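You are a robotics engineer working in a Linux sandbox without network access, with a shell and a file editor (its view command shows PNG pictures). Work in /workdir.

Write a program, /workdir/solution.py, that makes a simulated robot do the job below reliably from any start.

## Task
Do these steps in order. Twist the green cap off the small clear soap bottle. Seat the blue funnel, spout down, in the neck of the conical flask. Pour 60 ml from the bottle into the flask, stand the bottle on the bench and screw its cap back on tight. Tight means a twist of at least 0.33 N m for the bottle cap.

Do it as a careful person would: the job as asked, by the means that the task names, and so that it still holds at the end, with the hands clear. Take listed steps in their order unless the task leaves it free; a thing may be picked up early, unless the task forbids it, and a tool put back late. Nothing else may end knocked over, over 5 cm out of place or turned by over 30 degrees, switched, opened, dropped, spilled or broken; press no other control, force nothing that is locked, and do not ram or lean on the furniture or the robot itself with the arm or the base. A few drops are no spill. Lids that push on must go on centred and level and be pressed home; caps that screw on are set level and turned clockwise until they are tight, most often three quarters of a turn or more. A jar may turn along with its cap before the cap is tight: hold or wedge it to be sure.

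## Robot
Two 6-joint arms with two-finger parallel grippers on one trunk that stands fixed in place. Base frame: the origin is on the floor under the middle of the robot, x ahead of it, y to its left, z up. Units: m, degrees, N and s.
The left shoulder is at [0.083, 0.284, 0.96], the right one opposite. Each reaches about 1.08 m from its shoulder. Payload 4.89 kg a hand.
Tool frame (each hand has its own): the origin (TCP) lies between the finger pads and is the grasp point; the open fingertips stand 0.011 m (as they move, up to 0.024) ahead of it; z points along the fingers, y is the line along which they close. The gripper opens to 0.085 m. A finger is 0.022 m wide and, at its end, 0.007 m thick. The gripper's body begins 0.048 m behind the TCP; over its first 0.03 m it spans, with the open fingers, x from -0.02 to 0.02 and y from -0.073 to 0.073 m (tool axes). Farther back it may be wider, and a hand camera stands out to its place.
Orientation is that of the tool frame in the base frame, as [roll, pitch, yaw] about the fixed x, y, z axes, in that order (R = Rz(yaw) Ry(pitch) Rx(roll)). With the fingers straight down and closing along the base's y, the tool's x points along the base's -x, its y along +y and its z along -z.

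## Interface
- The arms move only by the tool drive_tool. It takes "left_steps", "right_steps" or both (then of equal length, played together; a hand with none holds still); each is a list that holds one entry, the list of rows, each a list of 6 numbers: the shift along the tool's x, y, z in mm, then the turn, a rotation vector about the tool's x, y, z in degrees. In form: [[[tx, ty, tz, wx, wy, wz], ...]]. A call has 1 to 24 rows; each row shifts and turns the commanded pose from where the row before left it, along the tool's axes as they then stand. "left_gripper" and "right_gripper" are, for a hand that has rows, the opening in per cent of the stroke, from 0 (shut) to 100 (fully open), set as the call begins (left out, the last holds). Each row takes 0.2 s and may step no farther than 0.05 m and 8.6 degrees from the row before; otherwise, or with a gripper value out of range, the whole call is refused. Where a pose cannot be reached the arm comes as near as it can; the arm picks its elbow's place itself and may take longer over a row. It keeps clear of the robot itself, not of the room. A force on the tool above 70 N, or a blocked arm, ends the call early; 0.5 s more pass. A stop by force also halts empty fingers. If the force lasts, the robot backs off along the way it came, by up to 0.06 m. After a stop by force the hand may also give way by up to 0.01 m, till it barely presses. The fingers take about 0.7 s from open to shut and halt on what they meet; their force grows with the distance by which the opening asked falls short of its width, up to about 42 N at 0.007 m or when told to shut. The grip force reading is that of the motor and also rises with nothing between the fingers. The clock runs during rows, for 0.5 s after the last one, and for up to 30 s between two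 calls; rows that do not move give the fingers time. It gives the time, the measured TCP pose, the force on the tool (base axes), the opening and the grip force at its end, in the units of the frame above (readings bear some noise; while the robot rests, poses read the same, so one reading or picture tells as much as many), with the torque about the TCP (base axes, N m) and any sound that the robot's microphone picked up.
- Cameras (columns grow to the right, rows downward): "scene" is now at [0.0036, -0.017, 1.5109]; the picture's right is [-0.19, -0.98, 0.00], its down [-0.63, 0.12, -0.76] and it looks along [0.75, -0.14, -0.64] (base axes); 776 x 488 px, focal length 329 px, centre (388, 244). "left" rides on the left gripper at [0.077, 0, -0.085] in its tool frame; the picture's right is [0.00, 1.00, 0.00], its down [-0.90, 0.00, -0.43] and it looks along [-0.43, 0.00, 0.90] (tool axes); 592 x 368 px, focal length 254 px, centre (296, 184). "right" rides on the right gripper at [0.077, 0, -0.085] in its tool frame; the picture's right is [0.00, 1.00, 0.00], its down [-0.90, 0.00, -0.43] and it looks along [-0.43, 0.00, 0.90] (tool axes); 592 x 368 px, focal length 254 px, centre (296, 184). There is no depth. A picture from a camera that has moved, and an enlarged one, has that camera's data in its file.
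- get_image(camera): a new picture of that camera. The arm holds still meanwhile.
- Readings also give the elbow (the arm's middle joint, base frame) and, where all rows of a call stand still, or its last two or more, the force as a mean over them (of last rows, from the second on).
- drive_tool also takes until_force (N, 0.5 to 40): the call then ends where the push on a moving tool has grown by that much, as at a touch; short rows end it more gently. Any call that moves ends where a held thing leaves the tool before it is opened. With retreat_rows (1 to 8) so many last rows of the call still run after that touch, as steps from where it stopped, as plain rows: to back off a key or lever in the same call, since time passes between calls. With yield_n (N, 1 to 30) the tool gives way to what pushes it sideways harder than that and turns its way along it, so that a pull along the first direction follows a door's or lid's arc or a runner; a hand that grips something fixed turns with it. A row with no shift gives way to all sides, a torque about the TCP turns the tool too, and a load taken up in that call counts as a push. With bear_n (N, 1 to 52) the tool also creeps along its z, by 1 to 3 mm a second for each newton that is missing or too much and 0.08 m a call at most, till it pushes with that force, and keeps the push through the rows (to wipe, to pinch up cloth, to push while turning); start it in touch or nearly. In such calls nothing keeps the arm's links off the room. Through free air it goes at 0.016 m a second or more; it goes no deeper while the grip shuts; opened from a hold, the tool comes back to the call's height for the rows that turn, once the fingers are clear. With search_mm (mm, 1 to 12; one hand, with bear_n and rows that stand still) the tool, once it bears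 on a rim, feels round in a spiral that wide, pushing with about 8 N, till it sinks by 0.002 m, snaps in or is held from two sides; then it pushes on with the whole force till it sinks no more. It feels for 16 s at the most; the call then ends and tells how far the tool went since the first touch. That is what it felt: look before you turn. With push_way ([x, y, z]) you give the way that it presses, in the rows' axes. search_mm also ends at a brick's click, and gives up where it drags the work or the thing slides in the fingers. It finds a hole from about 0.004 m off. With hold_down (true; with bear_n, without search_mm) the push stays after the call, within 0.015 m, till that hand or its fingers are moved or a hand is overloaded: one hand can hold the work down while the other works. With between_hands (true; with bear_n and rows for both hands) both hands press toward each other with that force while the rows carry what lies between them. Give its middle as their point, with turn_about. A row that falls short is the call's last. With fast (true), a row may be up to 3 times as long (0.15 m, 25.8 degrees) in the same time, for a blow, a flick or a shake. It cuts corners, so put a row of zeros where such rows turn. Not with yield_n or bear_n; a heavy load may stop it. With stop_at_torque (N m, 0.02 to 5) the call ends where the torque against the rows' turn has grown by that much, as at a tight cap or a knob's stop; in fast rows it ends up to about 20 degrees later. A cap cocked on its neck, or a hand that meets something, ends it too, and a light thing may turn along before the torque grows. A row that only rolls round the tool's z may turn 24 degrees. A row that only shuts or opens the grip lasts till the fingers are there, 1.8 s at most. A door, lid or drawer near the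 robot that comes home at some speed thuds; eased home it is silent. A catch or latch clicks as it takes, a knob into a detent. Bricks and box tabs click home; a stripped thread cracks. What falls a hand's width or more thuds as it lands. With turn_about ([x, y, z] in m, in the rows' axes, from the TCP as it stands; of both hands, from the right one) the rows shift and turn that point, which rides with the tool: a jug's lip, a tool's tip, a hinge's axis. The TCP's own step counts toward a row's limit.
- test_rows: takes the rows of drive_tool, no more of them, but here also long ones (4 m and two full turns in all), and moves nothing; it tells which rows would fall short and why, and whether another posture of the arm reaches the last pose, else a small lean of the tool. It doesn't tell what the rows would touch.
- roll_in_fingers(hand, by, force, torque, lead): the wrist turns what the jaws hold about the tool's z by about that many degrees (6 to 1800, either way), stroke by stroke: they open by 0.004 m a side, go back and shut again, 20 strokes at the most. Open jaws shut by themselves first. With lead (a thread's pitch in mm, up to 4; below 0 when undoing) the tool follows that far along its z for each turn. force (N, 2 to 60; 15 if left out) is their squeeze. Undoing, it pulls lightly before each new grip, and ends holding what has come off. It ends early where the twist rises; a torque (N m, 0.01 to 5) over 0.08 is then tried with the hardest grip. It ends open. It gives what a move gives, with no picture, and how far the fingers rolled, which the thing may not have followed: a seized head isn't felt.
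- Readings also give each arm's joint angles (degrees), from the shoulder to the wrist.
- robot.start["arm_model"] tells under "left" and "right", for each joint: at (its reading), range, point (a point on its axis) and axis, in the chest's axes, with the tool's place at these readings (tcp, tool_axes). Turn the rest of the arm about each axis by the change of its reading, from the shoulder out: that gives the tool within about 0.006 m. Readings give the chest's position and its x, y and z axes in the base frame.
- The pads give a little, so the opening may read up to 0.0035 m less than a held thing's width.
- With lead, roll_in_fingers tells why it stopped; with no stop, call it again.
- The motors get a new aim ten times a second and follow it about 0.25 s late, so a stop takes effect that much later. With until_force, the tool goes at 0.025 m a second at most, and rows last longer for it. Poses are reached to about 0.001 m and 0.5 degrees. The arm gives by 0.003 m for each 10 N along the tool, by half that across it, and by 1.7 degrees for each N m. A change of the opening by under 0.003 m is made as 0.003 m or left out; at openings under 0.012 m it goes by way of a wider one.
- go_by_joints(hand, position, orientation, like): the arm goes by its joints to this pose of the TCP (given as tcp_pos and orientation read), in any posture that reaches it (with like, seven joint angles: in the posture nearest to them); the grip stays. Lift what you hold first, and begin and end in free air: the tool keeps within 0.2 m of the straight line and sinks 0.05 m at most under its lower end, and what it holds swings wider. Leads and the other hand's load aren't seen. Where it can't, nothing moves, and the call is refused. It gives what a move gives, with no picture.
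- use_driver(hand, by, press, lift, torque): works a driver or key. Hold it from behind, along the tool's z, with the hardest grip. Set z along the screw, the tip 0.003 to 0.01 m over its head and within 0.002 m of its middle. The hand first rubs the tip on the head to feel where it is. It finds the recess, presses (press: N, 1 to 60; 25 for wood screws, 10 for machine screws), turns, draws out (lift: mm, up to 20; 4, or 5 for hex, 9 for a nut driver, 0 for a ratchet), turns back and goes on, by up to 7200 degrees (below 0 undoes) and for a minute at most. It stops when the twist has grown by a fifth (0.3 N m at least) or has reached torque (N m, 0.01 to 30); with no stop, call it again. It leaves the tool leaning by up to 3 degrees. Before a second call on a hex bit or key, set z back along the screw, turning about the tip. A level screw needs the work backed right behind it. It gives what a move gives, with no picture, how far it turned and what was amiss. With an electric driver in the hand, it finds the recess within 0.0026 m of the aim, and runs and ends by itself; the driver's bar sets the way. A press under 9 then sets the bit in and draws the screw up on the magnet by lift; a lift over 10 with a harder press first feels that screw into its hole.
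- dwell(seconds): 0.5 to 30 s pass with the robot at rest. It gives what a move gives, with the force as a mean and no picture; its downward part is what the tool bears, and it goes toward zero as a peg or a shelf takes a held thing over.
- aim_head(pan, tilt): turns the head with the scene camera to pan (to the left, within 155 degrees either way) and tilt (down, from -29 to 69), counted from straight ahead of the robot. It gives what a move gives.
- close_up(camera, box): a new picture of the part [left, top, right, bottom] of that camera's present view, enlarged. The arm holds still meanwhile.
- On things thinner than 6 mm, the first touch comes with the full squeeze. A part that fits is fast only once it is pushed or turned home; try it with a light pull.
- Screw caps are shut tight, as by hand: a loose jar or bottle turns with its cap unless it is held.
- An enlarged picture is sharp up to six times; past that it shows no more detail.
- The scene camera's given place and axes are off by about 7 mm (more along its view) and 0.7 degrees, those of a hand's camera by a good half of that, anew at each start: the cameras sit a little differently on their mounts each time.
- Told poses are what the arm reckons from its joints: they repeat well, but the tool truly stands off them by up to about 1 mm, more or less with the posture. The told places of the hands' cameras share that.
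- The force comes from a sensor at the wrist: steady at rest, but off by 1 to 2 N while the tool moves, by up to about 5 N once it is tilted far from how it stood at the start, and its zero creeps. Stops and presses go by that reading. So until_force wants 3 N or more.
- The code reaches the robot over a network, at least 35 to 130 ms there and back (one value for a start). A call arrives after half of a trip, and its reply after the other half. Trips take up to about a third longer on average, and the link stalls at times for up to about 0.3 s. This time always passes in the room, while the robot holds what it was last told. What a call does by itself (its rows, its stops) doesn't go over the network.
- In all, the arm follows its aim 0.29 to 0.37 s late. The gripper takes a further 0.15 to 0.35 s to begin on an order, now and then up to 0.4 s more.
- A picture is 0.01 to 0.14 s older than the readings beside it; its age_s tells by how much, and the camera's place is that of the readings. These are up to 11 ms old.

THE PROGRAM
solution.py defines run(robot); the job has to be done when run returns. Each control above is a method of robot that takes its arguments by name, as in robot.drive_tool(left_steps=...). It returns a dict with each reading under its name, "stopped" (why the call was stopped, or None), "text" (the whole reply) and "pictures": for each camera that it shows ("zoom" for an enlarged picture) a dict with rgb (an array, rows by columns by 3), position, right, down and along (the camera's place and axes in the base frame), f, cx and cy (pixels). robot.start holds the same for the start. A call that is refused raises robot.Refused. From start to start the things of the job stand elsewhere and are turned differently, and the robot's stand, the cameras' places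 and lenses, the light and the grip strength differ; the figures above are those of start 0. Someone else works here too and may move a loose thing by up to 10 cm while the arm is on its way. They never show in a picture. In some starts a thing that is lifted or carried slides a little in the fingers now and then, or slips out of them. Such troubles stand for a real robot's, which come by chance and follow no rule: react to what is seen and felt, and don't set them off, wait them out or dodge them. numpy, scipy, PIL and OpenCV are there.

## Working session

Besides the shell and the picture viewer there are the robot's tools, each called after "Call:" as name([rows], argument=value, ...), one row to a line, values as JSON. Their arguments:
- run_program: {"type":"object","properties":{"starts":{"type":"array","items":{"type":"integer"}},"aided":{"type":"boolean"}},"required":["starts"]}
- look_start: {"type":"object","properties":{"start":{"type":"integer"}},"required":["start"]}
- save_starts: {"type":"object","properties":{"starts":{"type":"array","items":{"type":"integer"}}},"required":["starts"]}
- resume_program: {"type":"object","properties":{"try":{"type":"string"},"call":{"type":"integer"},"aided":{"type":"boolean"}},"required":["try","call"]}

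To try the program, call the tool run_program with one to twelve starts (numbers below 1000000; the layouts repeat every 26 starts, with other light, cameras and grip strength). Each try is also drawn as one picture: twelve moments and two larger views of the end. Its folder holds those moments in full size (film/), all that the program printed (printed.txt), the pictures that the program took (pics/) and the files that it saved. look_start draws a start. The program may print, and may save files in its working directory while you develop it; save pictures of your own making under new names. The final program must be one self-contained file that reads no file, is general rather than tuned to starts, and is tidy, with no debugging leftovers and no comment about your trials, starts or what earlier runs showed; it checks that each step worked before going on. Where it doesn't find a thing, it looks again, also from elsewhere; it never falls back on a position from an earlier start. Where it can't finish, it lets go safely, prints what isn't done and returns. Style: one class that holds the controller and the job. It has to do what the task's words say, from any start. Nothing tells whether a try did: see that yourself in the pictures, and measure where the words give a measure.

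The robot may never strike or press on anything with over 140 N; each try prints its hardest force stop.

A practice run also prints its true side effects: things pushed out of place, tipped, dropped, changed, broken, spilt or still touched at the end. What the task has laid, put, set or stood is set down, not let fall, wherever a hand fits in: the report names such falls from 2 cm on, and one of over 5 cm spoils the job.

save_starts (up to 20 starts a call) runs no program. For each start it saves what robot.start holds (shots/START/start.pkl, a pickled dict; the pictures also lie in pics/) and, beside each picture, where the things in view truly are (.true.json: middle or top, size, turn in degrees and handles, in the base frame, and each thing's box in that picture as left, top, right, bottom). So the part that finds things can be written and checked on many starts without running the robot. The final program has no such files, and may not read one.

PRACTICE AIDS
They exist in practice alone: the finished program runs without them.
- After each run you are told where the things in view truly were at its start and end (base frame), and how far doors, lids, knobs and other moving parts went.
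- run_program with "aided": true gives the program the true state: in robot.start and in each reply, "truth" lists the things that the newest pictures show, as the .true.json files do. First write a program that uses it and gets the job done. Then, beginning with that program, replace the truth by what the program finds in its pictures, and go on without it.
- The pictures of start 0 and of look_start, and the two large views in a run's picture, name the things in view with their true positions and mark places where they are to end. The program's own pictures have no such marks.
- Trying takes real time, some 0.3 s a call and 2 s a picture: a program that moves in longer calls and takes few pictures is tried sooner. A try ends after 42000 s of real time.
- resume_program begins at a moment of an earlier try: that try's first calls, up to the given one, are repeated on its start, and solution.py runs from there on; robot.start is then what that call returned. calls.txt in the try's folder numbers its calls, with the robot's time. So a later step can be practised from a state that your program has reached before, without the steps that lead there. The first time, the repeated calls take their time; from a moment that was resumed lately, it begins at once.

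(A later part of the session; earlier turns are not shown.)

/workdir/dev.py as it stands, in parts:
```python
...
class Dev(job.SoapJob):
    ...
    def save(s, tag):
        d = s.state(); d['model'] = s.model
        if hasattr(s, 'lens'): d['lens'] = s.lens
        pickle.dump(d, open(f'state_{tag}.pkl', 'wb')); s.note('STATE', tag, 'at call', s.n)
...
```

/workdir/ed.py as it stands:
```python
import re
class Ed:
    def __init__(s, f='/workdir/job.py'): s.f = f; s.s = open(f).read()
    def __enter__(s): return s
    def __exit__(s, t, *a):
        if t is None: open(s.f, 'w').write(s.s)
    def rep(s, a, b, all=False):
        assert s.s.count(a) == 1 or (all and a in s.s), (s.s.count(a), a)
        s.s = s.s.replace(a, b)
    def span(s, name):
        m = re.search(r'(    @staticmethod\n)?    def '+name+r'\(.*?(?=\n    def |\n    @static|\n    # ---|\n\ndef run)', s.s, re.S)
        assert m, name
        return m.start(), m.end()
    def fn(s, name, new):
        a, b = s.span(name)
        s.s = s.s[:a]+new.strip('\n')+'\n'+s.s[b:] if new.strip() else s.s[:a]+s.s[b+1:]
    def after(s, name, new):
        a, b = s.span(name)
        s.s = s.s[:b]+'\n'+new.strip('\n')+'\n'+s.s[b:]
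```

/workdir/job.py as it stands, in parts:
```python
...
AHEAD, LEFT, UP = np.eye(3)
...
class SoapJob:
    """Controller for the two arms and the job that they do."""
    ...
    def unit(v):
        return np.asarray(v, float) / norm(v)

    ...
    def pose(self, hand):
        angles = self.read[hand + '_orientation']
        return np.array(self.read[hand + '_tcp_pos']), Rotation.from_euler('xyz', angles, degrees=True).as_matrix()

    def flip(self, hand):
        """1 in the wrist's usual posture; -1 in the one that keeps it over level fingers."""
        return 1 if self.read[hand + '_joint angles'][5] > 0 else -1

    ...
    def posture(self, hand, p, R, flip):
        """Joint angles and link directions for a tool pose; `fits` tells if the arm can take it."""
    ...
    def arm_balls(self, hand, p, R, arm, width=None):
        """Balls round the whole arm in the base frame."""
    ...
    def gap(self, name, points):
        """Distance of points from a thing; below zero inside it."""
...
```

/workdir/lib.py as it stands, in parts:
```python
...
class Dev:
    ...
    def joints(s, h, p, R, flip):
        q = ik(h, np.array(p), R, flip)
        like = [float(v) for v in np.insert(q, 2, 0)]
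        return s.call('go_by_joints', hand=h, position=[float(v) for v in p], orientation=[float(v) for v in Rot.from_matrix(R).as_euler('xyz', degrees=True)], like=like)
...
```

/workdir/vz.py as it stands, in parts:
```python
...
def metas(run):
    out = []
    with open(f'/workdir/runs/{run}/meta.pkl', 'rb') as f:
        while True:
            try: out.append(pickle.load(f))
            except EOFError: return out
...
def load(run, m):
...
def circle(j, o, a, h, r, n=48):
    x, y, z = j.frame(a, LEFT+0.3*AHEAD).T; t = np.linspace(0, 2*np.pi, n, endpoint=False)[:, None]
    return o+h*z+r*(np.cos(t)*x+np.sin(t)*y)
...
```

View /workdir/runs/028_start271/film.png

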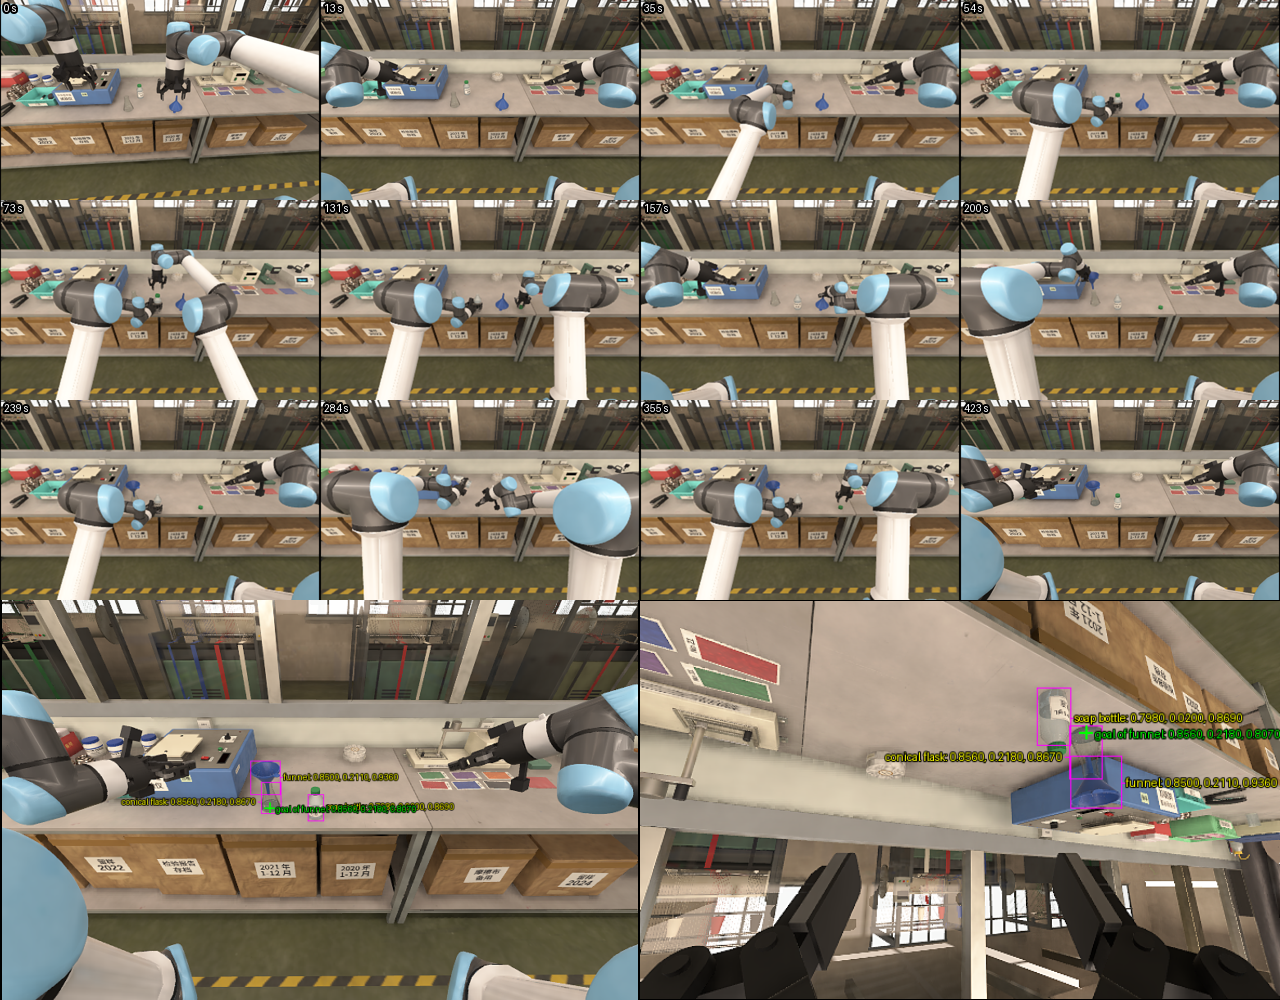

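```bash
cd /workdir && grep -l "leant" runs/*/log.txt | while read f; do echo "$f: $(grep -o -E 'the (left|right) [a-z ]+ leant on something, up to [0-9]+ N' $f | sort | uniq -c | tr '\n' ';' | cut -c1-200)"; done; grep -c leant runs/027*/calls.txt; cat vz.py; cat > t.py <<'E'
import pickle, numpy as np
from dev import *
from vz import *
ms = metas('028_start271')
for m in ms:
    if m['n'] in (33,35):
        j = job.SoapJob.__new__(job.SoapJob); j.__dict__.update(m['state']); j.read = m['read']
        j.model = pickle.load(open('runs/028_start271/state_survey_26.pkl','rb'))['model']
        p,R = j.pose('left'); arm = j.posture('left',p,R,-1)
        b = j.arm_balls('left',p,R,arm)
        g = j.gap('flask', b[:,:3]) - b[:,3]
        print(m['n'], arm.joints.round(1), m['read']['left_joint angles'], arm.elbow, m['read']['left_elbow'])
        for i in np.argsort(g)[:4]: print('  ', i, b[i], g[i].round(4))
        print(b[17:])
E
python t.py
```

```text
runs/020_start11/log.txt:       1 the left forearm leant on something, up to 6 N;
runs/020_start8/log.txt:       1 the left forearm leant on something, up to 84 N;
runs/024_start11/log.txt:       1 the left forearm leant on something, up to 10 N;      1 the left forearm leant on something, up to 12 N;      1 the left forearm leant on something, up to 16 N;      2 the left forearm leant o
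runs/028_start271/log.txt:       1 the left forearm leant on something, up to 11 N;      2 the left forearm leant on something, up to 16 N;      1 the left forearm leant on something, up to 19 N;      1 the left forearm leant o
runs/027_start203/calls.txt:0
runs/027_start226/calls.txt:0
runs/027_start232/calls.txt:0
import sys, pickle, glob, os, warnings; warnings.simplefilter('ignore')
sys.path.insert(0, '/workdir')
from job import *
np.set_printoptions(suppress=True, precision=4, linewidth=200)
class Robot:
    class Refused(Exception): pass
    start = pickle.load(open('/workdir/shots/0/start.pkl', 'rb'))
def metas(run):
    out = []
    with open(f'/workdir/runs/{run}/meta.pkl', 'rb') as f:
        while True:
            try: out.append(pickle.load(f))
            except EOFError: return out
_pl = {}
def plain(run):
    if run not in _pl:
        s = pickle.load(open(f"/workdir/shots/{run.split('start')[1]}/start.pkl", 'rb')); r = Robot(); r.start = s; j = SoapJob(r); _pl[run] = {}
        for c in j.mount:
            v = j.camera(c, s['pictures'][c]); u = j.project(v, j.grid(4, 8, 0)*0.025+[0.86, 0.05, BENCH]).astype(int); u = u[np.all((u >= 0) & (u < v.size), 1)]
            t = v.tints[:, u[:, 1], u[:, 0]]; _pl[run][c] = np.median(t[:, t[0] < np.median(t[0])+0.5], axis=1)
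    return _pl[run]
def load(run, m):
    if not isinstance(m, dict): m = next(x for x in metas(run) if x['file'].startswith('%03d' % m))
    j = SoapJob(Robot()); j.__dict__.update({k: v for k, v in m['state'].items()}); j.read = m['read']
    rgb = cv2.imread(f"/workdir/runs/{run}/pics/{m['file']}")[:, :, ::-1].copy()
    v = SimpleNamespace(**m['view']); v.rgb = rgb
    pic = dict(right=[1,0,0], down=[0,1,0], along=[0,0,1], position=[0,0,0], f=1, cx=0, cy=0, rgb=rgb)
    j.plain = {'scene': plain(run)[v.name][WATERY]}
    v.tints = j.camera('scene', pic).tints; v.blurred = {1: v.tints}; v.blinds = np.vstack([j.standing_balls(h)[:6 if h == v.name else None] for h in SIDE])
    return j, v, m
def draw(v, *sets, scale=2, gain=1.0):
    im = v.rgb[:, :, ::-1].astype(np.float32)
    if gain != 1: im = np.clip((im-np.median(im))*gain+128, 0, 255)
    im = cv2.resize(im.astype(np.uint8), None, fx=scale, fy=scale, interpolation=cv2.INTER_CUBIC)
    for pts, col in zip(sets, [(0, 0, 255), (0, 255, 255), (0, 255, 0), (255, 0, 255), (255, 128, 0)]*3):
        for u in SoapJob.project(v, np.array(pts))*scale:
            if np.all(np.abs(u) < 1e4): cv2.circle(im, tuple(np.round((u-0.5)*16).astype(int)), 16, col, -1, cv2.LINE_AA, 4)
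    return im
def circle(j, o, a, h, r, n=48):
    x, y, z = j.frame(a, LEFT+0.3*AHEAD).T; t = np.linspace(0, 2*np.pi, n, endpoint=False)[:, None]
    return o+h*z+r*(np.cos(t)*x+np.sin(t)*y)
def grid(ims, cols, out='/workdir/tmp/m.png', W=None):
    W = W or ims[0].shape[1]; ims = [cv2.resize(i, (W, int(W*0.625)), interpolation=cv2.INTER_AREA) for i in ims]
    while len(ims) % cols: ims.append(np.zeros_like(ims[0]))
    cv2.imwrite(out, np.vstack([np.hstack(ims[i:i+cols]) for i in range(0, len(ims), cols)]))
def side(j,v,o,a,z0,z1,half,res,gain=3):
    x,y,z=j.frame(a,v.eye-o).T
    A=np.arange(-half,half,res); Z=np.arange(z1,z0,-res)
    P=o+A[None,:,None]*y+Z[:,None,None]*z
    uv=(j.project(v,P)-0.5).astype(np.float32)
    im=cv2.remap(v.rgb[:,:,::-1].copy(),uv[...,0],uv[...,1],cv2.INTER_CUBIC).astype(np.float32)
    im=np.clip((im-np.median(im))*gain+128,0,255).astype(np.uint8)
    for k in range(int(-half*200),int(half*200)+1):
        c=int(round((k/200+half)/res)); cv2.line(im,(c,0),(c,8),(0,0,255)); cv2.putText(im,str(k*5),(c-8,20),0,0.35,(0,0,255))
    for k in range(0,30):
        r=int(round((z1-k/200)/res)); cv2.line(im,(0,r),(8,r),(0,0,255)); cv2.putText(im,str(k*5),(10,r+3),0,0.35,(0,0,255))
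    return im
33 [  17.    59.6    0.    56.9   18.8 -113.8    3.2] [17.0, 59.6, 0.0, 56.9, 18.8, -113.9, 3.2] [0.4104 0.3128 1.1751] [0.4079, 0.306, 1.1749]
   7 [0.8651 0.1572 0.8792 0.025 ] 0.0157
   5 [0.8877 0.1687 0.8763 0.018 ] 0.0266
   9 [0.8387 0.1036 0.8833 0.041 ] 0.0457
   4 [0.9083 0.1632 0.8739 0.014 ] 0.049
[[0.7003 0.0839 0.9507 0.042 ]
 [0.7092 0.0812 1.0201 0.046 ]
 [0.7213 0.1297 1.0003 0.044 ]
 [0.7359 0.1776 1.0003 0.044 ]
 [0.7491 0.2206 1.0003 0.044 ]
 [0.4604 0.2964 1.1489 0.046 ]
 [0.5071 0.2811 1.1244 0.046 ]
 [0.5538 0.2657 1.0999 0.046 ]
 [0.6004 0.2504 1.0755 0.046 ]
 [0.6471 0.2351 1.051  0.046 ]
 [0.6938 0.2198 1.0265 0.046 ]
 [0.7405 0.2045 1.002  0.046 ]
 [0.4016 0.2841 1.1751 0.07  ]
 [0.3694 0.1789 1.1751 0.07  ]
 [0.2999 0.2023 1.132  0.06  ]
 [0.2298 0.2238 1.089  0.06  ]
 [0.1597 0.2452 1.0459 0.06  ]]
35 [  14.8   69.7    0.    37.2    9.3 -111.1    2.8] [14.8, 69.7, 0.0, 37.3, 9.4, -111.1, 2.8] [0.4453 0.3183 1.1072] [0.4438, 0.3119, 1.1071]
   28 [0.8025 0.2169 0.9941 0.046 ] 0.0147
   21 [0.8107 0.2332 0.9929 0.044 ] 0.015
   20 [0.7992 0.1897 0.9929 0.044 ] 0.0193
   11 [0.8368 0.1051 0.8843 0.042 ] 0.0435
[[0.7673 0.0947 0.9434 0.042 ]
 [0.7763 0.0924 1.0128 0.046 ]
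 [0.7865 0.1414 0.9929 0.044 ]
 [0.7992 0.1897 0.9929 0.044 ]
 [0.8107 0.2332 0.9929 0.044 ]
 [0.4994 0.3029 1.09   0.046 ]
 [0.55   0.2886 1.074  0.046 ]
 [0.6005 0.2742 1.0581 0.046 ]
 [0.651  0.2599 1.0421 0.046 ]
 [0.7015 0.2455 1.0261 0.046 ]
 [0.752  0.2312 1.0101 0.046 ]
 [0.8025 0.2169 0.9941 0.046 ]
 [0.4377 0.2893 1.1072 0.07  ]
 [0.4096 0.1829 1.1072 0.07  ]
 [0.333  0.2052 1.0777 0.06  ]
 [0.2559 0.2255 1.0482 0.06  ]
 [0.1789 0.2459 1.0188 0.06  ]]
```

```bash
cd /workdir && for r in 020_start11 024_start11 020_start8; do echo "=== $r"; grep -n "leant" runs/$r/log.txt | cut -c1-260; grep -o -E "^[0-9]+ .*TRUTH.*flask \[[^]]*\]" runs/$r/log.txt | sed -E 's/^([0-9]+) .*(flask \[[^]]*\])$/\1 \2/' | awk '{k=$2$3$4$5; if (k!=p) print; p=k}' | head; done; ls runs/028_start271/film; python - <<'E'
import pickle, numpy as np
np.set_printoptions(suppress=True, precision=4)
m = pickle.load(open('/workdir/runs/028_start271/state_survey_26.pkl','rb'))
for k,v in m['model']['left'].items(): print(k, np.array(v))
print(m['machine'], m['edge'])
E
```

```text
=== 020_start11
38:26 drive_tool {'left_steps': 15, 'until_force': 4} t=27.1 p=[1.0019, 0.1256, 0.8624] F=[-2.8, 2.9, 2.3] T=[-0.1, 0.26, -0.47] w=0.0853/0.1 q=[36.1, 8.4, -111.2, 3.0] >> ['the left forearm leant on something, up to 6 N']
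5 flask [0.835, 0.217, 0.867]
27 flask [0.86, 0.22, 0.867]
36 flask [0.861, 0.22, 0.867]
137 flask [0.861, 0.219, 0.867]
=== 024_start11
40:28 drive_tool {'left_steps': 15, 'until_force': 4} t=27.4 p=[1.0015, 0.1241, 0.8638] F=[-3.0, 2.5, 1.7] T=[-0.07, 0.19, -0.43] w=0.0853/0.0 q=[36.2, 8.7, -111.2, 3.1] >> ['the left forearm leant on something, up to 7 N']
43:30 drive_tool {'left_steps': 2} t=28.5 p=[1.0017, 0.1252, 0.8663] F=[-2.9, 2.9, 2.1] T=[-0.07, 0.25, -0.48] w=0.0853/0.2 q=[37.1, 9.8, -111.1, 2.6] >> ['the left forearm leant on something, up to 17 N']
44:31 drive_tool {'left_steps': 2} t=29.6 p=[0.9998, 0.1244, 0.8656] F=[-2.6, 2.8, 2.5] T=[-0.06, 0.3, -0.45] w=0.0853/0.1 q=[37.4, 9.9, -111.1, 2.7] >> ['the left forearm leant on something, up to 22 N']
45:32 drive_tool {'left_steps': 2, 'left_gripper': 0} t=31.8 p=[1.0005, 0.1247, 0.8655] F=[-3.3, 3.2, 4.0] T=[-0.1, 0.26, -0.44] w=0.0609/52.5 q=[37.0, 9.6, -111.5, 2.8] >> ['the left forearm leant on something, up to 22 N']
46:33 drive_tool {'left_steps': 8} t=33.4 p=[1.0008, 0.1246, 1.0192] F=[-3.1, 2.3, 1.8] T=[-0.05, 0.2, -0.4] w=0.0349/2.0 q=[24.6, -8.8, -111.4, 2.8] >> ['the left forearm leant on something, up to 17 N', 'stopped in row 6 (left hand): the held thing left the 
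88:58 drive_tool {'left_steps': 14, 'until_force': 4} t=56.7 p=[1.016, 0.139, 0.8633] F=[-2.9, 2.6, 2.0] T=[-0.12, 0.22, -0.47] w=0.0853/0.0 q=[22.5, 1.4, -119.1, 3.8] >> ['the left forearm leant on something, up to 4 N']
91:60 drive_tool {'left_steps': 2} t=57.9 p=[1.0145, 0.1383, 0.8638] F=[-2.6, 1.9, 1.8] T=[-0.07, 0.19, -0.37] w=0.0853/0.2 q=[24.2, 2.3, -118.4, 4.3] >> ['the left forearm leant on something, up to 10 N']
92:61 drive_tool {'left_steps': 2} t=58.9 p=[1.0159, 0.139, 0.8639] F=[-3.3, 1.9, 2.0] T=[-0.09, 0.22, -0.38] w=0.0853/0.0 q=[23.0, 2.0, -119.0, 3.8] >> ['the left forearm leant on something, up to 12 N']
93:62 drive_tool {'left_steps': 2, 'left_gripper': 0} t=61.3 p=[1.0161, 0.1389, 0.8638] F=[-4.4, 2.7, 6.9] T=[-0.09, 0.03, -0.46] w=0.0601/52.7 q=[22.5, 1.6, -119.1, 3.9] >> ['the left forearm leant on something, up to 16 N']
5 flask [0.835, 0.217, 0.867]
29 flask [0.854, 0.219, 0.868]
39 flask [0.854, 0.219, 0.867]
59 flask [0.868, 0.222, 0.868]
69 flask [0.869, 0.223, 0.867]
77 flask [0.869, 0.223, 0.868]
82 flask [0.869, 0.223, 0.867]
186 flask [0.868, 0.223, 0.867]
=== 020_start8
741:463 drive_tool {'left_steps': 8, 'until_force': 4} t=553.5 p=[0.8018, 0.0234, 0.869] F=[2.6, 2.1, -2.0] T=[-0.02, 0.07, -0.59] w=0.0588/50.0 q=[68.7, 18.2, -30.8, -12.9] >> ['the left forearm leant on something, up to 84 N', 'hardest press of base, trunk o
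5 flask [0.981, 0.158, 0.867]
120 flask [0.982, 0.158, 0.867]
00_0s.png
01_13s.png
02_35s.png
03_54s.png
04_73s.png
05_131s.png
06_157s.png
07_200s.png
08_239s.png
09_284s.png
10_355s.png
11_423s.png
at [-2.17 -9.76  0.   84.82 75.12 90.07 -2.17]
range [[-170.  170.]
 [ -95.  112.]
 [   0.    0.]
 [   2.  164.]
 [ -66.  273.]
 [-170.  170.]
 [-175.  175.]]
point [[ 0.06    0.42    0.    ]
 [ 0.0652  0.2821  0.    ]
 [ 0.0652  0.2821  0.    ]
 [-0.0117  0.4103  0.4188]
 [ 0.3667  0.4246  0.5199]
 [ 0.3715  0.2977  0.5199]
 [ 0.4716  0.3016  0.42  ]]
axis [[ 0.      0.     -1.    ]
 [-0.0379  0.9993  0.    ]
 [ 0.      0.      0.    ]
 [-0.0379  0.9993  0.    ]
 [ 0.0379 -0.9993  0.    ]
 [ 0.9993  0.0379  0.001 ]
 [-0.0009 -0.0012  1.    ]]
slides [False False False False False False False]
tcp [0.4717 0.3018 0.278 ]
tool_axes [[-1.      0.     -0.0009]
 [ 0.      1.      0.0012]
 [ 0.0009  0.0012 -1.    ]]
[0.903 0.379] 0.7180000000000002
```

```bash
cd /workdir && cat > t.py <<'E'
import pickle, numpy as np
from dev import *
from vz import *
for run, ns in (('028_start271',(35,)), ('024_start11',(29,59)), ('020_start11',(27,))):
  for m in metas(run):
    if m['n'] in ns:
        j = job.SoapJob.__new__(job.SoapJob); j.__dict__.update(m['state']); j.read = m['read']
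        j.model = pickle.load(open('runs/028_start271/state_survey_26.pkl','rb'))['model']
        p,R = j.pose('left'); arm = j.posture('left',p,R,-1)
        knee = p - 0.242 * R[:, 2] - 0.1 * arm.link
        w1 = knee - 0.127*arm.inward
        along = j.unit(w1 - arm.elbow); up = np.cross(along, arm.inward); up *= np.sign(up[2])
        fl = np.array(m['truth']['conical flask']['centre']) + [0,0,0.0675]
        F = np.column_stack([along, arm.inward, up])
        rim = circle(j, fl, UP, 0, 0.0188, 24)
        q = (rim - w1) @ F
        print(run, m['n'], 'axis', (fl-w1)@F, 'rim min r', np.hypot(q[:,0], q[:,2]).min().round(4), q[np.hypot(q[:,0], q[:,2]).argmin()], 'link', arm.link@F)
E
python t.py; python - <<'E'
from PIL import Image
a=Image.open('/workdir/runs/028_start271/film/02_35s.png'); print(a.size)
w,h=a.size
b=a.crop((int(w*.25),int(h*.3),int(w*.55),int(h*.7))).resize((1000,830),Image.BICUBIC); b.save('/workdir/tmp/m.png')
E
```

```text
028_start271 35 axis [ 0.0609 -0.0165 -0.0424] rim min r 0.0643 [ 0.0429 -0.0171 -0.0479] link [ 0.1621  0.     -0.9866]
024_start11 29 axis [ 0.0575 -0.015  -0.0431] rim min r 0.0625 [ 0.0395 -0.0156 -0.0484] link [ 0.1522 -0.     -0.9882]
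024_start11 59 axis [ 0.0389 -0.0313 -0.0505] rim min r 0.0573 [ 0.0204 -0.0317 -0.0536] link [ 0.0248 -0.     -0.9995]
020_start11 27 axis [ 0.0628 -0.0158 -0.0419] rim min r 0.0651 [ 0.0447 -0.0164 -0.0473] link [ 0.1484  0.     -0.9888]
(640, 400)
```

View /workdir/tmp/m.png

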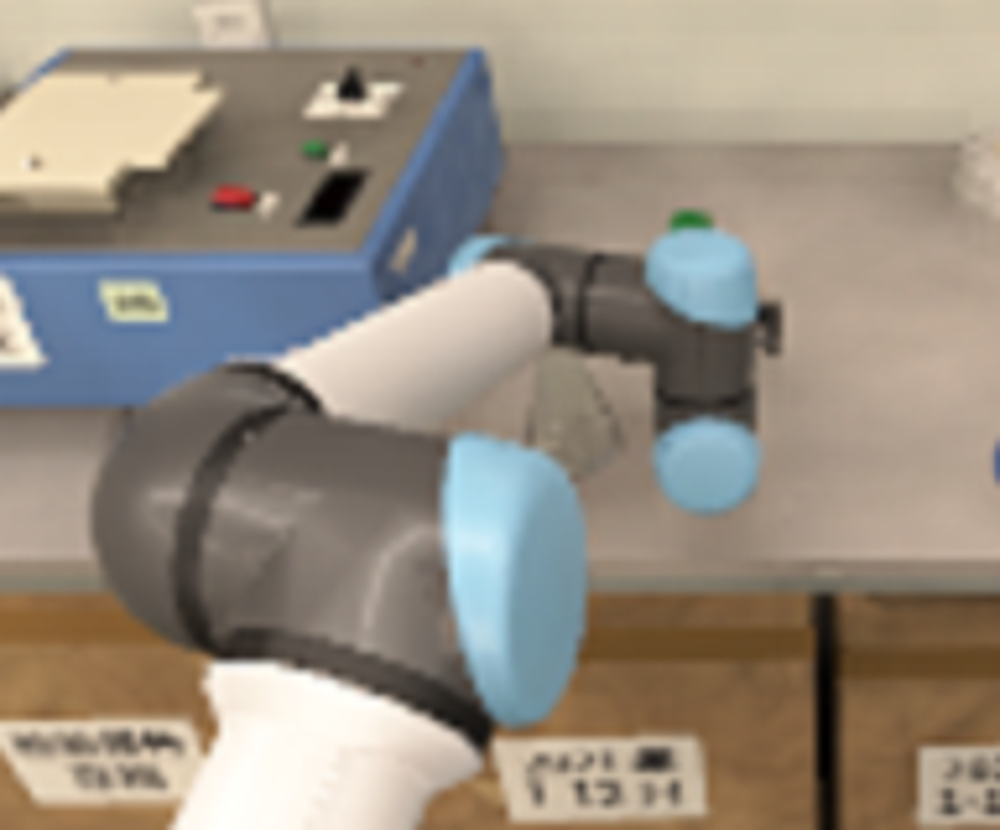

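```bash
cd /workdir && cat > t.py <<'E'
import pickle, numpy as np
from dev import *
from vz import *
ms = metas('020_start8')
m = [m for m in ms if m['n'] <= 470][-1]
print([x['n'] for x in ms if 455 < x['n'] < 475])
for m in [x for x in ms if 458 < x['n'] < 468]:
    j = job.SoapJob.__new__(job.SoapJob); j.__dict__.update(m['state']); j.read = m['read']
    j.model = pickle.load(open('runs/028_start271/state_survey_26.pkl','rb'))['model']
    p,R = j.pose('left'); arm = j.posture('left',p,R,j.flip('left'))
    knee = p - 0.242 * R[:, 2] - 0.1 * arm.link
    w1 = knee - 0.127*arm.inward
    print(m['n'], p, 'w1', w1, 'elbow', arm.elbow, j.machine, j.edge, {k: v['centre'] for k, v in m['truth'].items() if 'tester' not in k})
E
python t.py; sed -n '735,745p' runs/020_start8/log.txt | cut -c1-420; grep -h -o -E ">> \[.*" runs/0[12]*/log.txt | sed -E 's/[0-9.]+/N/g' | cut -c1-110 | sort | uniq -c | sort -rn | head -30
```

```text
[456, 457, 458, 460, 461, 462, 466, 467, 469, 470, 471, 473]
460 [0.8142 0.0245 0.8682] w1 [0.7399 0.3649 0.9945] elbow [0.4086 0.3953 1.2019] [0.807 0.382] 0.6370000000000002 {'soap bottle': [0.817, 0.02, 0.893], 'funnel': [0.992, 0.158, 0.936], 'conical flask': [0.982, 0.158, 0.867], 'bottle cap': [0.695, 0.049, 0.809], 'specimen board': [0.93, -0.57, 0.801], 'webbing roll': [1.223, -0.199, 0.812]}
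461 [0.8142 0.0245 0.8682] w1 [0.7399 0.3649 0.9945] elbow [0.4086 0.3953 1.2019] [0.807 0.382] 0.6370000000000002 {'soap bottle': [0.817, 0.02, 0.893], 'funnel': [0.992, 0.158, 0.936], 'conical flask': [0.982, 0.158, 0.867], 'bottle cap': [0.695, 0.049, 0.809], 'specimen board': [0.93, -0.57, 0.801], 'webbing roll': [1.223, -0.199, 0.812]}
462 [0.8142 0.0245 0.8682] w1 [0.7399 0.3649 0.9945] elbow [0.4086 0.3953 1.2019] [0.807 0.382] 0.6370000000000002 {'soap bottle': [0.817, 0.02, 0.893], 'funnel': [0.992, 0.158, 0.936], 'conical flask': [0.982, 0.158, 0.867], 'bottle cap': [0.695, 0.049, 0.809], 'specimen board': [0.93, -0.57, 0.801], 'webbing roll': [1.223, -0.199, 0.812]}
466 [0.5496 0.3592 1.1994] w1 [0.2945 0.5683 1.3537] elbow [-0.035   0.3565  1.3696] [0.807 0.382] 0.6370000000000002 {'soap bottle': [0.805, 0.021, 0.869], 'funnel': [0.992, 0.158, 0.936], 'conical flask': [0.982, 0.158, 0.867], 'bottle cap': [0.695, 0.049, 0.809], 'specimen board': [0.93, -0.57, 0.801], 'webbing roll': [1.223, -0.199, 0.812]}
467 [0.5496 0.3592 1.1994] w1 [0.2945 0.5683 1.3537] elbow [-0.035   0.3565  1.3696] [0.807 0.382] 0.6370000000000002 {'soap bottle': [0.805, 0.021, 0.869], 'funnel': [0.992, 0.158, 0.936], 'conical flask': [0.982, 0.158, 0.867], 'bottle cap': [0.695, 0.049, 0.809], 'specimen board': [0.93, -0.57, 0.801], 'webbing roll': [1.223, -0.199, 0.812]}
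460 close_up {'camera': 'scene', 'box': [315, 200, 444, 282]} -> 497_zoom.png TRUTH bottle [0.817, 0.02, 0.893] y42.0 t0; funnel [0.992, 0.158, 0.936] y0.0 t180; flask [0.982, 0.158, 0.867] y0.0 t0; cap [0.695, 0.049, 0.809] y159.0 t0
461 close_up {'camera': 'left', 'box': [0, 0, 592, 368]} -> 498_zoom.png TRUTH bottle [0.817, 0.02, 0.893] y42.0 t0; funnel [0.992, 0.158, 0.936] y0.0 t180; flask [0.982, 0.158, 0.867] y0.0 t0; cap [0.695, 0.049, 0.809] y159.0 t0
462 close_up {'camera': 'right', 'box': [313, 86, 441, 165]} -> 499_zoom.png TRUTH bottle [0.817, 0.02, 0.893] y42.0 t0; funnel [0.992, 0.158, 0.936] y0.0 t180; flask [0.982, 0.158, 0.867] y0.0 t0; cap [0.695, 0.049, 0.809] y159.0 t0
462    # refine bottle [0.0003 0.0003 0.0001] 1.1 [0.97 0.97 0.87]
462    # examine bottle [0.0004 0.0005 0.0003] 1.3 0.59
462    #    err [-0.4  0.5  1.1] tilt 1.4 true 0
463 drive_tool {'left_steps': 8, 'until_force': 4} t=553.5 p=[0.8018, 0.0234, 0.869] F=[2.6, 2.1, -2.0] T=[-0.02, 0.07, -0.59] w=0.0588/50.0 q=[68.7, 18.2, -30.8, -12.9] >> ['the left forearm leant on something, up to 84 N', 'hardest press of base, trunk or arm so far: 84 N', 'stops so far: 1', 'stopped in row 4 (left hand): the arm was blocked (forearm on something outside); the commanded pose is now the measured on
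464 drive_tool {'left_steps': 2, 'left_gripper': 100} t=555.0 p=[0.8017, 0.0236, 0.8692] F=[2.3, 2.6, -0.1] T=[-0.03, 0.05, -0.57] w=0.0848/0.1 q=[68.7, 18.2, -30.7, -12.8] >> ['hardest press of base, trunk or arm so far: 84 N', 'stops so far: 1']
465 drive_tool {'left_steps': 17} t=559.2 p=[0.5496, 0.3592, 1.1994] F=[3.4, 2.5, -1.3] T=[-0.18, 0.0, -0.58] w=0.0848/0.0 q=[107.9, -22.4, -38.7, -19.8] >> ['hardest press of base, trunk or arm so far: 84 N', 'stops so far: 1']
465    # STATE recover_465 at call 465
466 close_up {'camera': 'left', 'box': [335, 167, 459, 244]} -> 504_zoom.png TRUTH bottle [0.805, 0.021, 0.869] y52.0 t0; funnel [0.992, 0.158, 0.936] y0.0 t180; flask [0.982, 0.158, 0.867] y0.0 t0
    172 >> ["stopped in row N (left hand): the force on the tool changed by as much as was asked; the commanded pose n
     67 >> ["stopped in row N (right hand): the force on the tool changed by as much as was asked; the commanded pose 
     39 >> ['fingers rolled: -N', 'strokes: N', 'stopped: it has come off its thread and is still held']
     34 >> ['fingers rolled: N', 'strokes: N', 'stopped: the twist at the wrist rose to the torque asked for']
     17 >> ['hardest press of base, trunk or arm so far: N N', 'stops so far: N']
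     14 >> ['the left forearm leant on something, up to N N']
     11 >> ['stopped in row N (left hand): the held thing left the tool; the commanded pose is now the measured one']
      5 >> ['the right tool went since the first touch: [N, N, -N]']
      4 >> ['heard: thud', 'stopped in row N (right hand): the held thing left the tool; the commanded pose is now the
      3 >> ['the right tool went since the first touch: [-N, N, -N]', 'stopped in row N (right hand): it sank and bear
      3 >> ['left hand out of reach, approached as far as the arm can: row N (row N: the arm would meet the other arm;
      3 >> ["stopped in row N (left hand): the force on the tool changed by as much as was asked (hand on the other ar
      3 >> ["left hand out of reach, approached as far as the arm can: row N (row N: the arm would meet the robot's bo
      2 >> ['stopped in row N (right hand): the held thing left the tool; the commanded pose is now the measured one']
      1 >> ['the right tool went since the first touch: [N, N, N]']
      1 >> ['the right tool went since the first touch: [N, N, -N]', 'stopped in row N (right hand): it sank and bears
      1 >> ['the right tool went since the first touch: [N, -N, -N]', 'stopped in row N (right hand): it sank and bear
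      1 >> ['the right tool went since the first touch: [-N, -N, N]']
      1 >> ['the right tool went since the first touch: [-N, -N, -N]', 'stopped in row N (right hand): it sank and bea
      1 >> ['the left tool went since the first touch: [N, N, -N]', 'stopped in row N (left hand): it sank and bears a
      1 >> ['the left tool went since the first touch: [N, -N, -N]', 'stopped in row N (left hand): it sank and bears 
      1 >> ['the left forearm leant on something, up to N N', 'stopped in row N (left hand): the held thing left the t
      1 >> ['the left forearm leant on something, up to N N', 'hardest press of base, trunk or arm so far: N N', 'stop
      1 >> ['heard: thud, thud']
      1 >> ['heard: thud', 'stopped in row N (left hand): the held thing left the tool; the commanded pose is now the 
      1 >> ['hardest press of base, trunk or arm so far: N N', 'stops so far: N', "stopped in row N (left hand): the f
```

```bash
cd /workdir && python - <<'E'
from ed import Ed
with Ed() as e:
    e.rep("(knee - 0.127 * arm.inward - arm.elbow)), 0.046) for t in np.arange(0.15, 1, 0.14)]", "(knee - 0.127 * arm.inward - arm.elbow)), 0.068) for t in np.linspace(0.16, 1, 8)]")
E
cat fake.py | head -120; time python fake.py uncap,seat_funnel,pour,stand_bottle,recap "range(26)" 2>&1 | tail -32 | sed -E "s/\{'bottle': array\(([^)]*)\).*\}/\1/" | cut -c1-220
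```

```text
"""Kinematic stand-in: checks planning only."""
import sys, pickle, json, glob, time, traceback
import warnings; warnings.simplefilter("ignore")
from job import *
np.set_printoptions(suppress=True, precision=3, linewidth=200)
class Robot:
    class Refused(Exception): pass
def truth(s):
    t = json.load(open(glob.glob(f'/workdir/shots/{s}/pics/*scene.true.json')[0]))
    t = t if isinstance(t, list) else t.get('things', t)
    return {x['name']: x for x in t}
class Fake(SoapJob):
    def __init__(s, n, rng=None, verbose=False):
        r = Robot(); r.start = pickle.load(open(f'/workdir/shots/{n}/start.pkl', 'rb'))
        super().__init__(r); s.read = dict(r.start); s.t = 0; s.verbose = verbose; s.least = 1; s.rng = rng
        T = truth(n)
        for k, v in (('bottle', 'soap bottle'), ('funnel', 'funnel'), ('flask', 'conical flask')):
            s.things[k] = (np.r_[T[v]['centre'][:2], BENCH], UP)
        s.edge, *m = pickle.load(open('/workdir/tmp/bench.pkl', 'rb'))[n]; s.machine = np.array(m)
        if rng is not None:
            for _ in range(100):
                k = rng.choice(list(s.things)); a = rng.uniform(0, 6.28); o = s.things[k][0]+rng.uniform(0.05, 0.1)*np.array([np.cos(a), np.sin(a), 0])
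                rad = dict(bottle=.031, funnel=.07, flask=.042)
                if o[0] > s.edge+rad[k] and norm(np.maximum(s.machine-o[:2], 0)) > rad[k]+0.02 and all(norm(o-s.things[j][0]) > rad[k]+rad[j]+0.02 for j in s.things if j != k):
                    s.things[k] = (o, UP); s.moved = (k, o); break
        for h in SIDE: s.place(h, *s.lookout(h, 1), 1)
    def place(s, h, p, R, flip):
        a = s.posture(h, p, R, flip)
        s.read[h+'_tcp_pos'] = list(p); s.read[h+'_orientation'] = list(Rotation.from_matrix(R).as_euler('xyz', degrees=True)); s.read[h+'_joint angles'] = list(a.joints)
        return a
    def note(s, *w):
        if s.verbose: print('   #', *w)
    def call(s, control, **a):
        stopped = None
        if control == 'drive_tool':
            for h in SIDE:
                if h+'_steps' not in a: continue
                rows = a[h+'_steps'][0]; s.t += 0.2*len(rows)+0.6
                if h+'_gripper' in a:
                    w = a[h+'_gripper']*0.00085
                    if w == 0:
                        p, R = s.pose(h)
                        w = 0.0605 if s.taking == 'bottle' and 'bottle' in s.fallen else (0.002 if s.lim < 0.013 else 0.012) if s.taking == 'funnel' else 0.037 if R[2, 2] < -0.98 or s.taking == 'cap' else 0.0605 if s.flip(h) < 0 else 0.002 if p[2] > 1 else 0.012 if norm((p-s.where('funnel')[0])[:2]) < 0.03 else 0.037
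                    s.read[h+'_width'] = w
                for row in rows:
                    assert norm(row[:3]) <= 50 and (norm(row[3:]) <= 8.6 or (norm(row[:5]) < 1e-6 and abs(row[5]) <= 24)), row
                    p, R = s.pose(h); q0 = np.array(s.read[h+'_joint angles'])
                    arm = s.place(h, p+R@row[:3]/1000, R@Rotation.from_rotvec(row[3:], degrees=True).as_matrix(), s.flip(h))
                    if not arm.fits: raise RuntimeError(f'FAKE unreachable {h} {s.pose(h)[0]} {arm.joints}')
                    if abs(arm.joints-q0).max() > 30: raise RuntimeError(f'FAKE jump {h} {q0} {arm.joints}')
                    gap = s.apart(s.standing_balls('left'), s.standing_balls('right'))
                    if gap < 0.004 and not any(f.name in ('hand_over', 'pass_cap') for f in traceback.extract_stack()): raise RuntimeError(f'FAKE arms {gap:.3f}')
                    if 'until_force' in a:
                        s.t += max(0, norm(row[:3])/25-0.2)
                        if s.held[h] and norm(row[:3]) < 1.01 and norm(row[:3]) > 0.5:
                            n = s.held[h].name; z = s.where(n)[0][2]
                            if z <= BENCH+0.0005+{'funnel': FUNNEL_SEAT, 'bottle': 0, 'flask': 0, 'cap': 0 if z < 0.85 else CAP_SEAT+0.008}[n]: stopped = 'touch'; break
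                if s.verbose: print(h, len(rows), np.array(s.read[h+'_tcp_pos']), np.array(s.read[h+'_joint angles']).round(), [f.name for f in traceback.extract_stack()[-5:-2]])
        elif control == 'go_by_joints':
            s.place(a['hand'], np.array(a['position']), Rotation.from_euler('xyz', a['orientation'], degrees=True).as_matrix(), np.sign(a['like'][5])); s.t += 4
        elif control == 'roll_in_fingers':
            h = a['hand']; p, R = s.pose(h); q = s.read[h+'_joint angles'][6]
            s.place(h, p-0.008*UP*np.sign(a['by']), R@s.turn(UP, SIDE[h]*(160*np.sign(a['by'])*SIDE[h]-q)), 1); s.t += 33
            stopped = 'it has come off' if a['by'] < 0 else 'torque asked for'
        return dict(s.read, stopped=stopped, text='', **{'fingers rolled': 270})
    def find(s, *a, **k): s.t += 0.3; return True
    def examine(s, *a, **k): s.t += 0.6; return 1
    def take(s, h, n, *a): s.taking = n; s.lim = a[-1]; s.log = getattr(s, 'log', '')+f' {h[0]}:{n}'; return super().take(h, n, *a)
    def picture(s, *a, **k): return None
    def close_up(s, *a, **k): return None
    def survey(s): pass
    def perched(s, n, o, a, r): return (o, a)
    def measure_cap(s): return s.middle('cap'), 0, 0
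    def gauge(s, c):
        if not hasattr(s, 'true'): s.true, s.inflask, s.nd = 170., 0., 0
        for d in s.doses[s.nd:]:
            q = s.outflow(s.true, *d); s.true -= q; s.inflask += q
        s.nd = len(s.doses) if s.inflask < 15 else 0
        return s.inflask if s.inflask >= 15 else 0
    def find_tab(s, *a):
        return s.turn(s.where('funnel')[1], (s.rng or np.random.default_rng(0)).uniform(0, 360))@AHEAD
    def choose(s, *a, **k):
        r = super().choose(*a, **k); s.last = r[0]; return r
if __name__ == '__main__':
    steps = sys.argv[1].split(','); starts = eval(sys.argv[2]); seeds = eval(sys.argv[3]) if len(sys.argv) > 3 else [None]
    bad = 0
    for n in starts:
        for seed in seeds:
            f = Fake(n, None if seed is None else np.random.default_rng(seed*100+n), len(sys.argv) > 4); t = time.process_time(); out = []
            try:
                for st in steps:
                    getattr(f, st)(); out.append(f'{st} {f.t:.0f}s')
                if seed is None: print(n, out, {k: f.where(k)[0][:2] for k in ('bottle', 'cap')}, f.log, f'cpu {time.process_time()-t:.1f}')
            except RuntimeError as e:
                bad += 1; print(n, seed, 'FAIL', st, e, getattr(f, 'moved', ''), [x.name for x in traceback.extract_tb(e.__traceback__)][1:5])
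    print('bad', bad)
0 ['uncap 114s', 'seat_funnel 179s', 'pour 244s', 'stand_bottle 265s', 'recap 348s'] [ 0.808, -0.26 ]  l:bottle l:bottle r:cap r:funnel l:funnel l:bottle l:bottle r:cap cpu 2.1
1 ['uncap 113s', 'seat_funnel 181s', 'pour 241s', 'stand_bottle 259s', 'recap 342s'] [0.785, 0.04 ]  l:bottle l:bottle r:cap r:funnel l:funnel l:bottle l:bottle r:cap cpu 2.3
2 ['uncap 88s', 'seat_funnel 154s', 'pour 215s', 'stand_bottle 233s', 'recap 323s'] [0.799, 0.24 ]  r:bottle l:cap r:funnel l:funnel l:bottle r:bottle l:cap cpu 2.8
3 ['uncap 116s', 'seat_funnel 181s', 'pour 241s', 'stand_bottle 259s', 'recap 349s'] [ 0.814, -0.12 ]  l:bottle l:bottle r:cap r:funnel l:funnel r:bottle l:bottle r:cap cpu 4.5
4 ['uncap 87s', 'seat_funnel 153s', 'pour 217s', 'stand_bottle 237s', 'recap 324s'] [0.76 , 0.123]  r:bottle l:cap r:funnel l:funnel l:bottle r:bottle l:cap cpu 1.9
5 ['uncap 113s', 'seat_funnel 179s', 'pour 245s', 'stand_bottle 265s', 'recap 346s'] [0.782, 0.04 ]  l:bottle l:bottle r:cap r:funnel l:funnel l:bottle l:bottle r:cap cpu 2.2
6 ['uncap 115s', 'seat_funnel 182s', 'pour 247s', 'stand_bottle 268s', 'recap 350s'] [ 0.816, -0.1  ]  l:bottle l:bottle r:cap r:funnel l:funnel l:bottle l:bottle r:cap cpu 2.4
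7 ['uncap 89s', 'seat_funnel 155s', 'pour 216s', 'stand_bottle 233s', 'recap 323s'] [0.704, 0.261]  r:bottle l:cap r:funnel l:funnel l:bottle r:bottle l:cap cpu 2.4
8 ['uncap 112s', 'seat_funnel 178s', 'pour 239s', 'stand_bottle 257s', 'recap 338s'] [0.757, 0.08 ]  l:bottle l:bottle r:cap r:funnel l:funnel l:bottle l:bottle r:cap cpu 2.0
9 ['uncap 111s', 'seat_funnel 178s', 'pour 246s', 'stand_bottle 268s', 'recap 348s'] [ 0.718, -0.06 ]  l:bottle l:bottle r:cap r:funnel l:funnel l:bottle l:bottle r:cap cpu 2.1
10 ['uncap 114s', 'seat_funnel 180s', 'pour 245s', 'stand_bottle 267s', 'recap 349s'] [ 0.724, -0.14 ]  l:bottle l:bottle r:cap r:funnel l:funnel l:bottle l:bottle r:cap cpu 2.3
11 ['uncap 120s', 'seat_funnel 184s', 'pour 250s', 'stand_bottle 270s', 'recap 352s'] [0.802, 0.   ]  l:bottle l:bottle r:cap r:funnel l:funnel l:bottle l:bottle r:cap cpu 2.4
12 ['uncap 88s', 'seat_funnel 154s', 'pour 216s', 'stand_bottle 234s', 'recap 323s'] [0.792, 0.211]  r:bottle l:cap r:funnel l:funnel l:bottle r:bottle l:cap cpu 2.1
13 ['uncap 87s', 'seat_funnel 154s', 'pour 218s', 'stand_bottle 238s', 'recap 319s'] [0.698, 0.033]  l:bottle r:cap r:funnel l:funnel l:bottle l:bottle r:cap cpu 2.0
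14 ['uncap 89s', 'seat_funnel 152s', 'pour 213s', 'stand_bottle 230s', 'recap 321s'] [0.683, 0.301]  r:bottle l:cap r:funnel l:funnel l:bottle r:bottle l:cap cpu 3.0
15 ['uncap 117s', 'seat_funnel 183s', 'pour 244s', 'stand_bottle 262s', 'recap 342s'] [0.773, 0.06 ]  l:bottle l:bottle r:cap r:funnel l:funnel l:bottle l:bottle r:cap cpu 2.3
16 ['uncap 112s', 'seat_funnel 178s', 'pour 239s', 'stand_bottle 258s', 'recap 337s'] [0.727, 0.12 ]  l:bottle l:bottle r:cap r:funnel l:funnel l:bottle l:bottle r:cap cpu 2.3
17 ['uncap 120s', 'seat_funnel 186s', 'pour 247s', 'stand_bottle 264s', 'recap 356s'] [0.714, 0.34 ]  l:bottle r:bottle l:cap r:funnel l:funnel l:bottle r:bottle l:cap cpu 3.3
18 ['uncap 113s', 'seat_funnel 179s', 'pour 239s', 'stand_bottle 256s', 'recap 345s'] [0.745, 0.22 ]  r:bottle r:bottle l:cap r:funnel l:funnel l:bottle r:bottle l:cap cpu 3.1
19 ['uncap 111s', 'seat_funnel 177s', 'pour 238s', 'stand_bottle 255s', 'recap 377s'] [0.718, 0.18 ]  l:bottle l:bottle r:cap r:funnel l:funnel l:bottle l:cap r:bottle l:cap cpu 3.4
20 ['uncap 112s', 'seat_funnel 177s', 'pour 243s', 'stand_bottle 265s', 'recap 345s'] [0.74, 0.1 ]  l:bottle l:bottle r:cap r:funnel l:funnel l:bottle l:bottle r:cap cpu 2.2
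21 ['uncap 87s', 'seat_funnel 156s', 'pour 216s', 'stand_bottle 234s', 'recap 322s'] [0.743, 0.141]  r:bottle l:cap r:funnel l:funnel l:bottle r:bottle l:cap cpu 2.5
22 ['uncap 114s', 'seat_funnel 180s', 'pour 247s', 'stand_bottle 270s', 'recap 351s'] [0.79, 0.02]  l:bottle l:bottle r:cap r:funnel l:funnel l:bottle l:bottle r:cap cpu 2.2
23 ['uncap 114s', 'seat_funnel 179s', 'pour 240s', 'stand_bottle 258s', 'recap 347s'] [0.634, 0.38 ]  r:bottle r:bottle l:cap r:funnel l:funnel l:bottle r:bottle l:cap cpu 2.8
24 ['uncap 111s', 'seat_funnel 175s', 'pour 237s', 'stand_bottle 255s', 'recap 335s'] [0.742, 0.1  ]  l:bottle l:bottle r:cap r:funnel l:funnel l:bottle l:bottle r:cap cpu 2.2
25 ['uncap 112s', 'seat_funnel 178s', 'pour 244s', 'stand_bottle 265s', 'recap 346s'] [0.73, 0.  ]  l:bottle l:bottle r:cap r:funnel l:funnel l:bottle l:bottle r:cap cpu 2.5
bad 0
real	1m12.361s
user	1m5.848s
sys	0m0.146s
```

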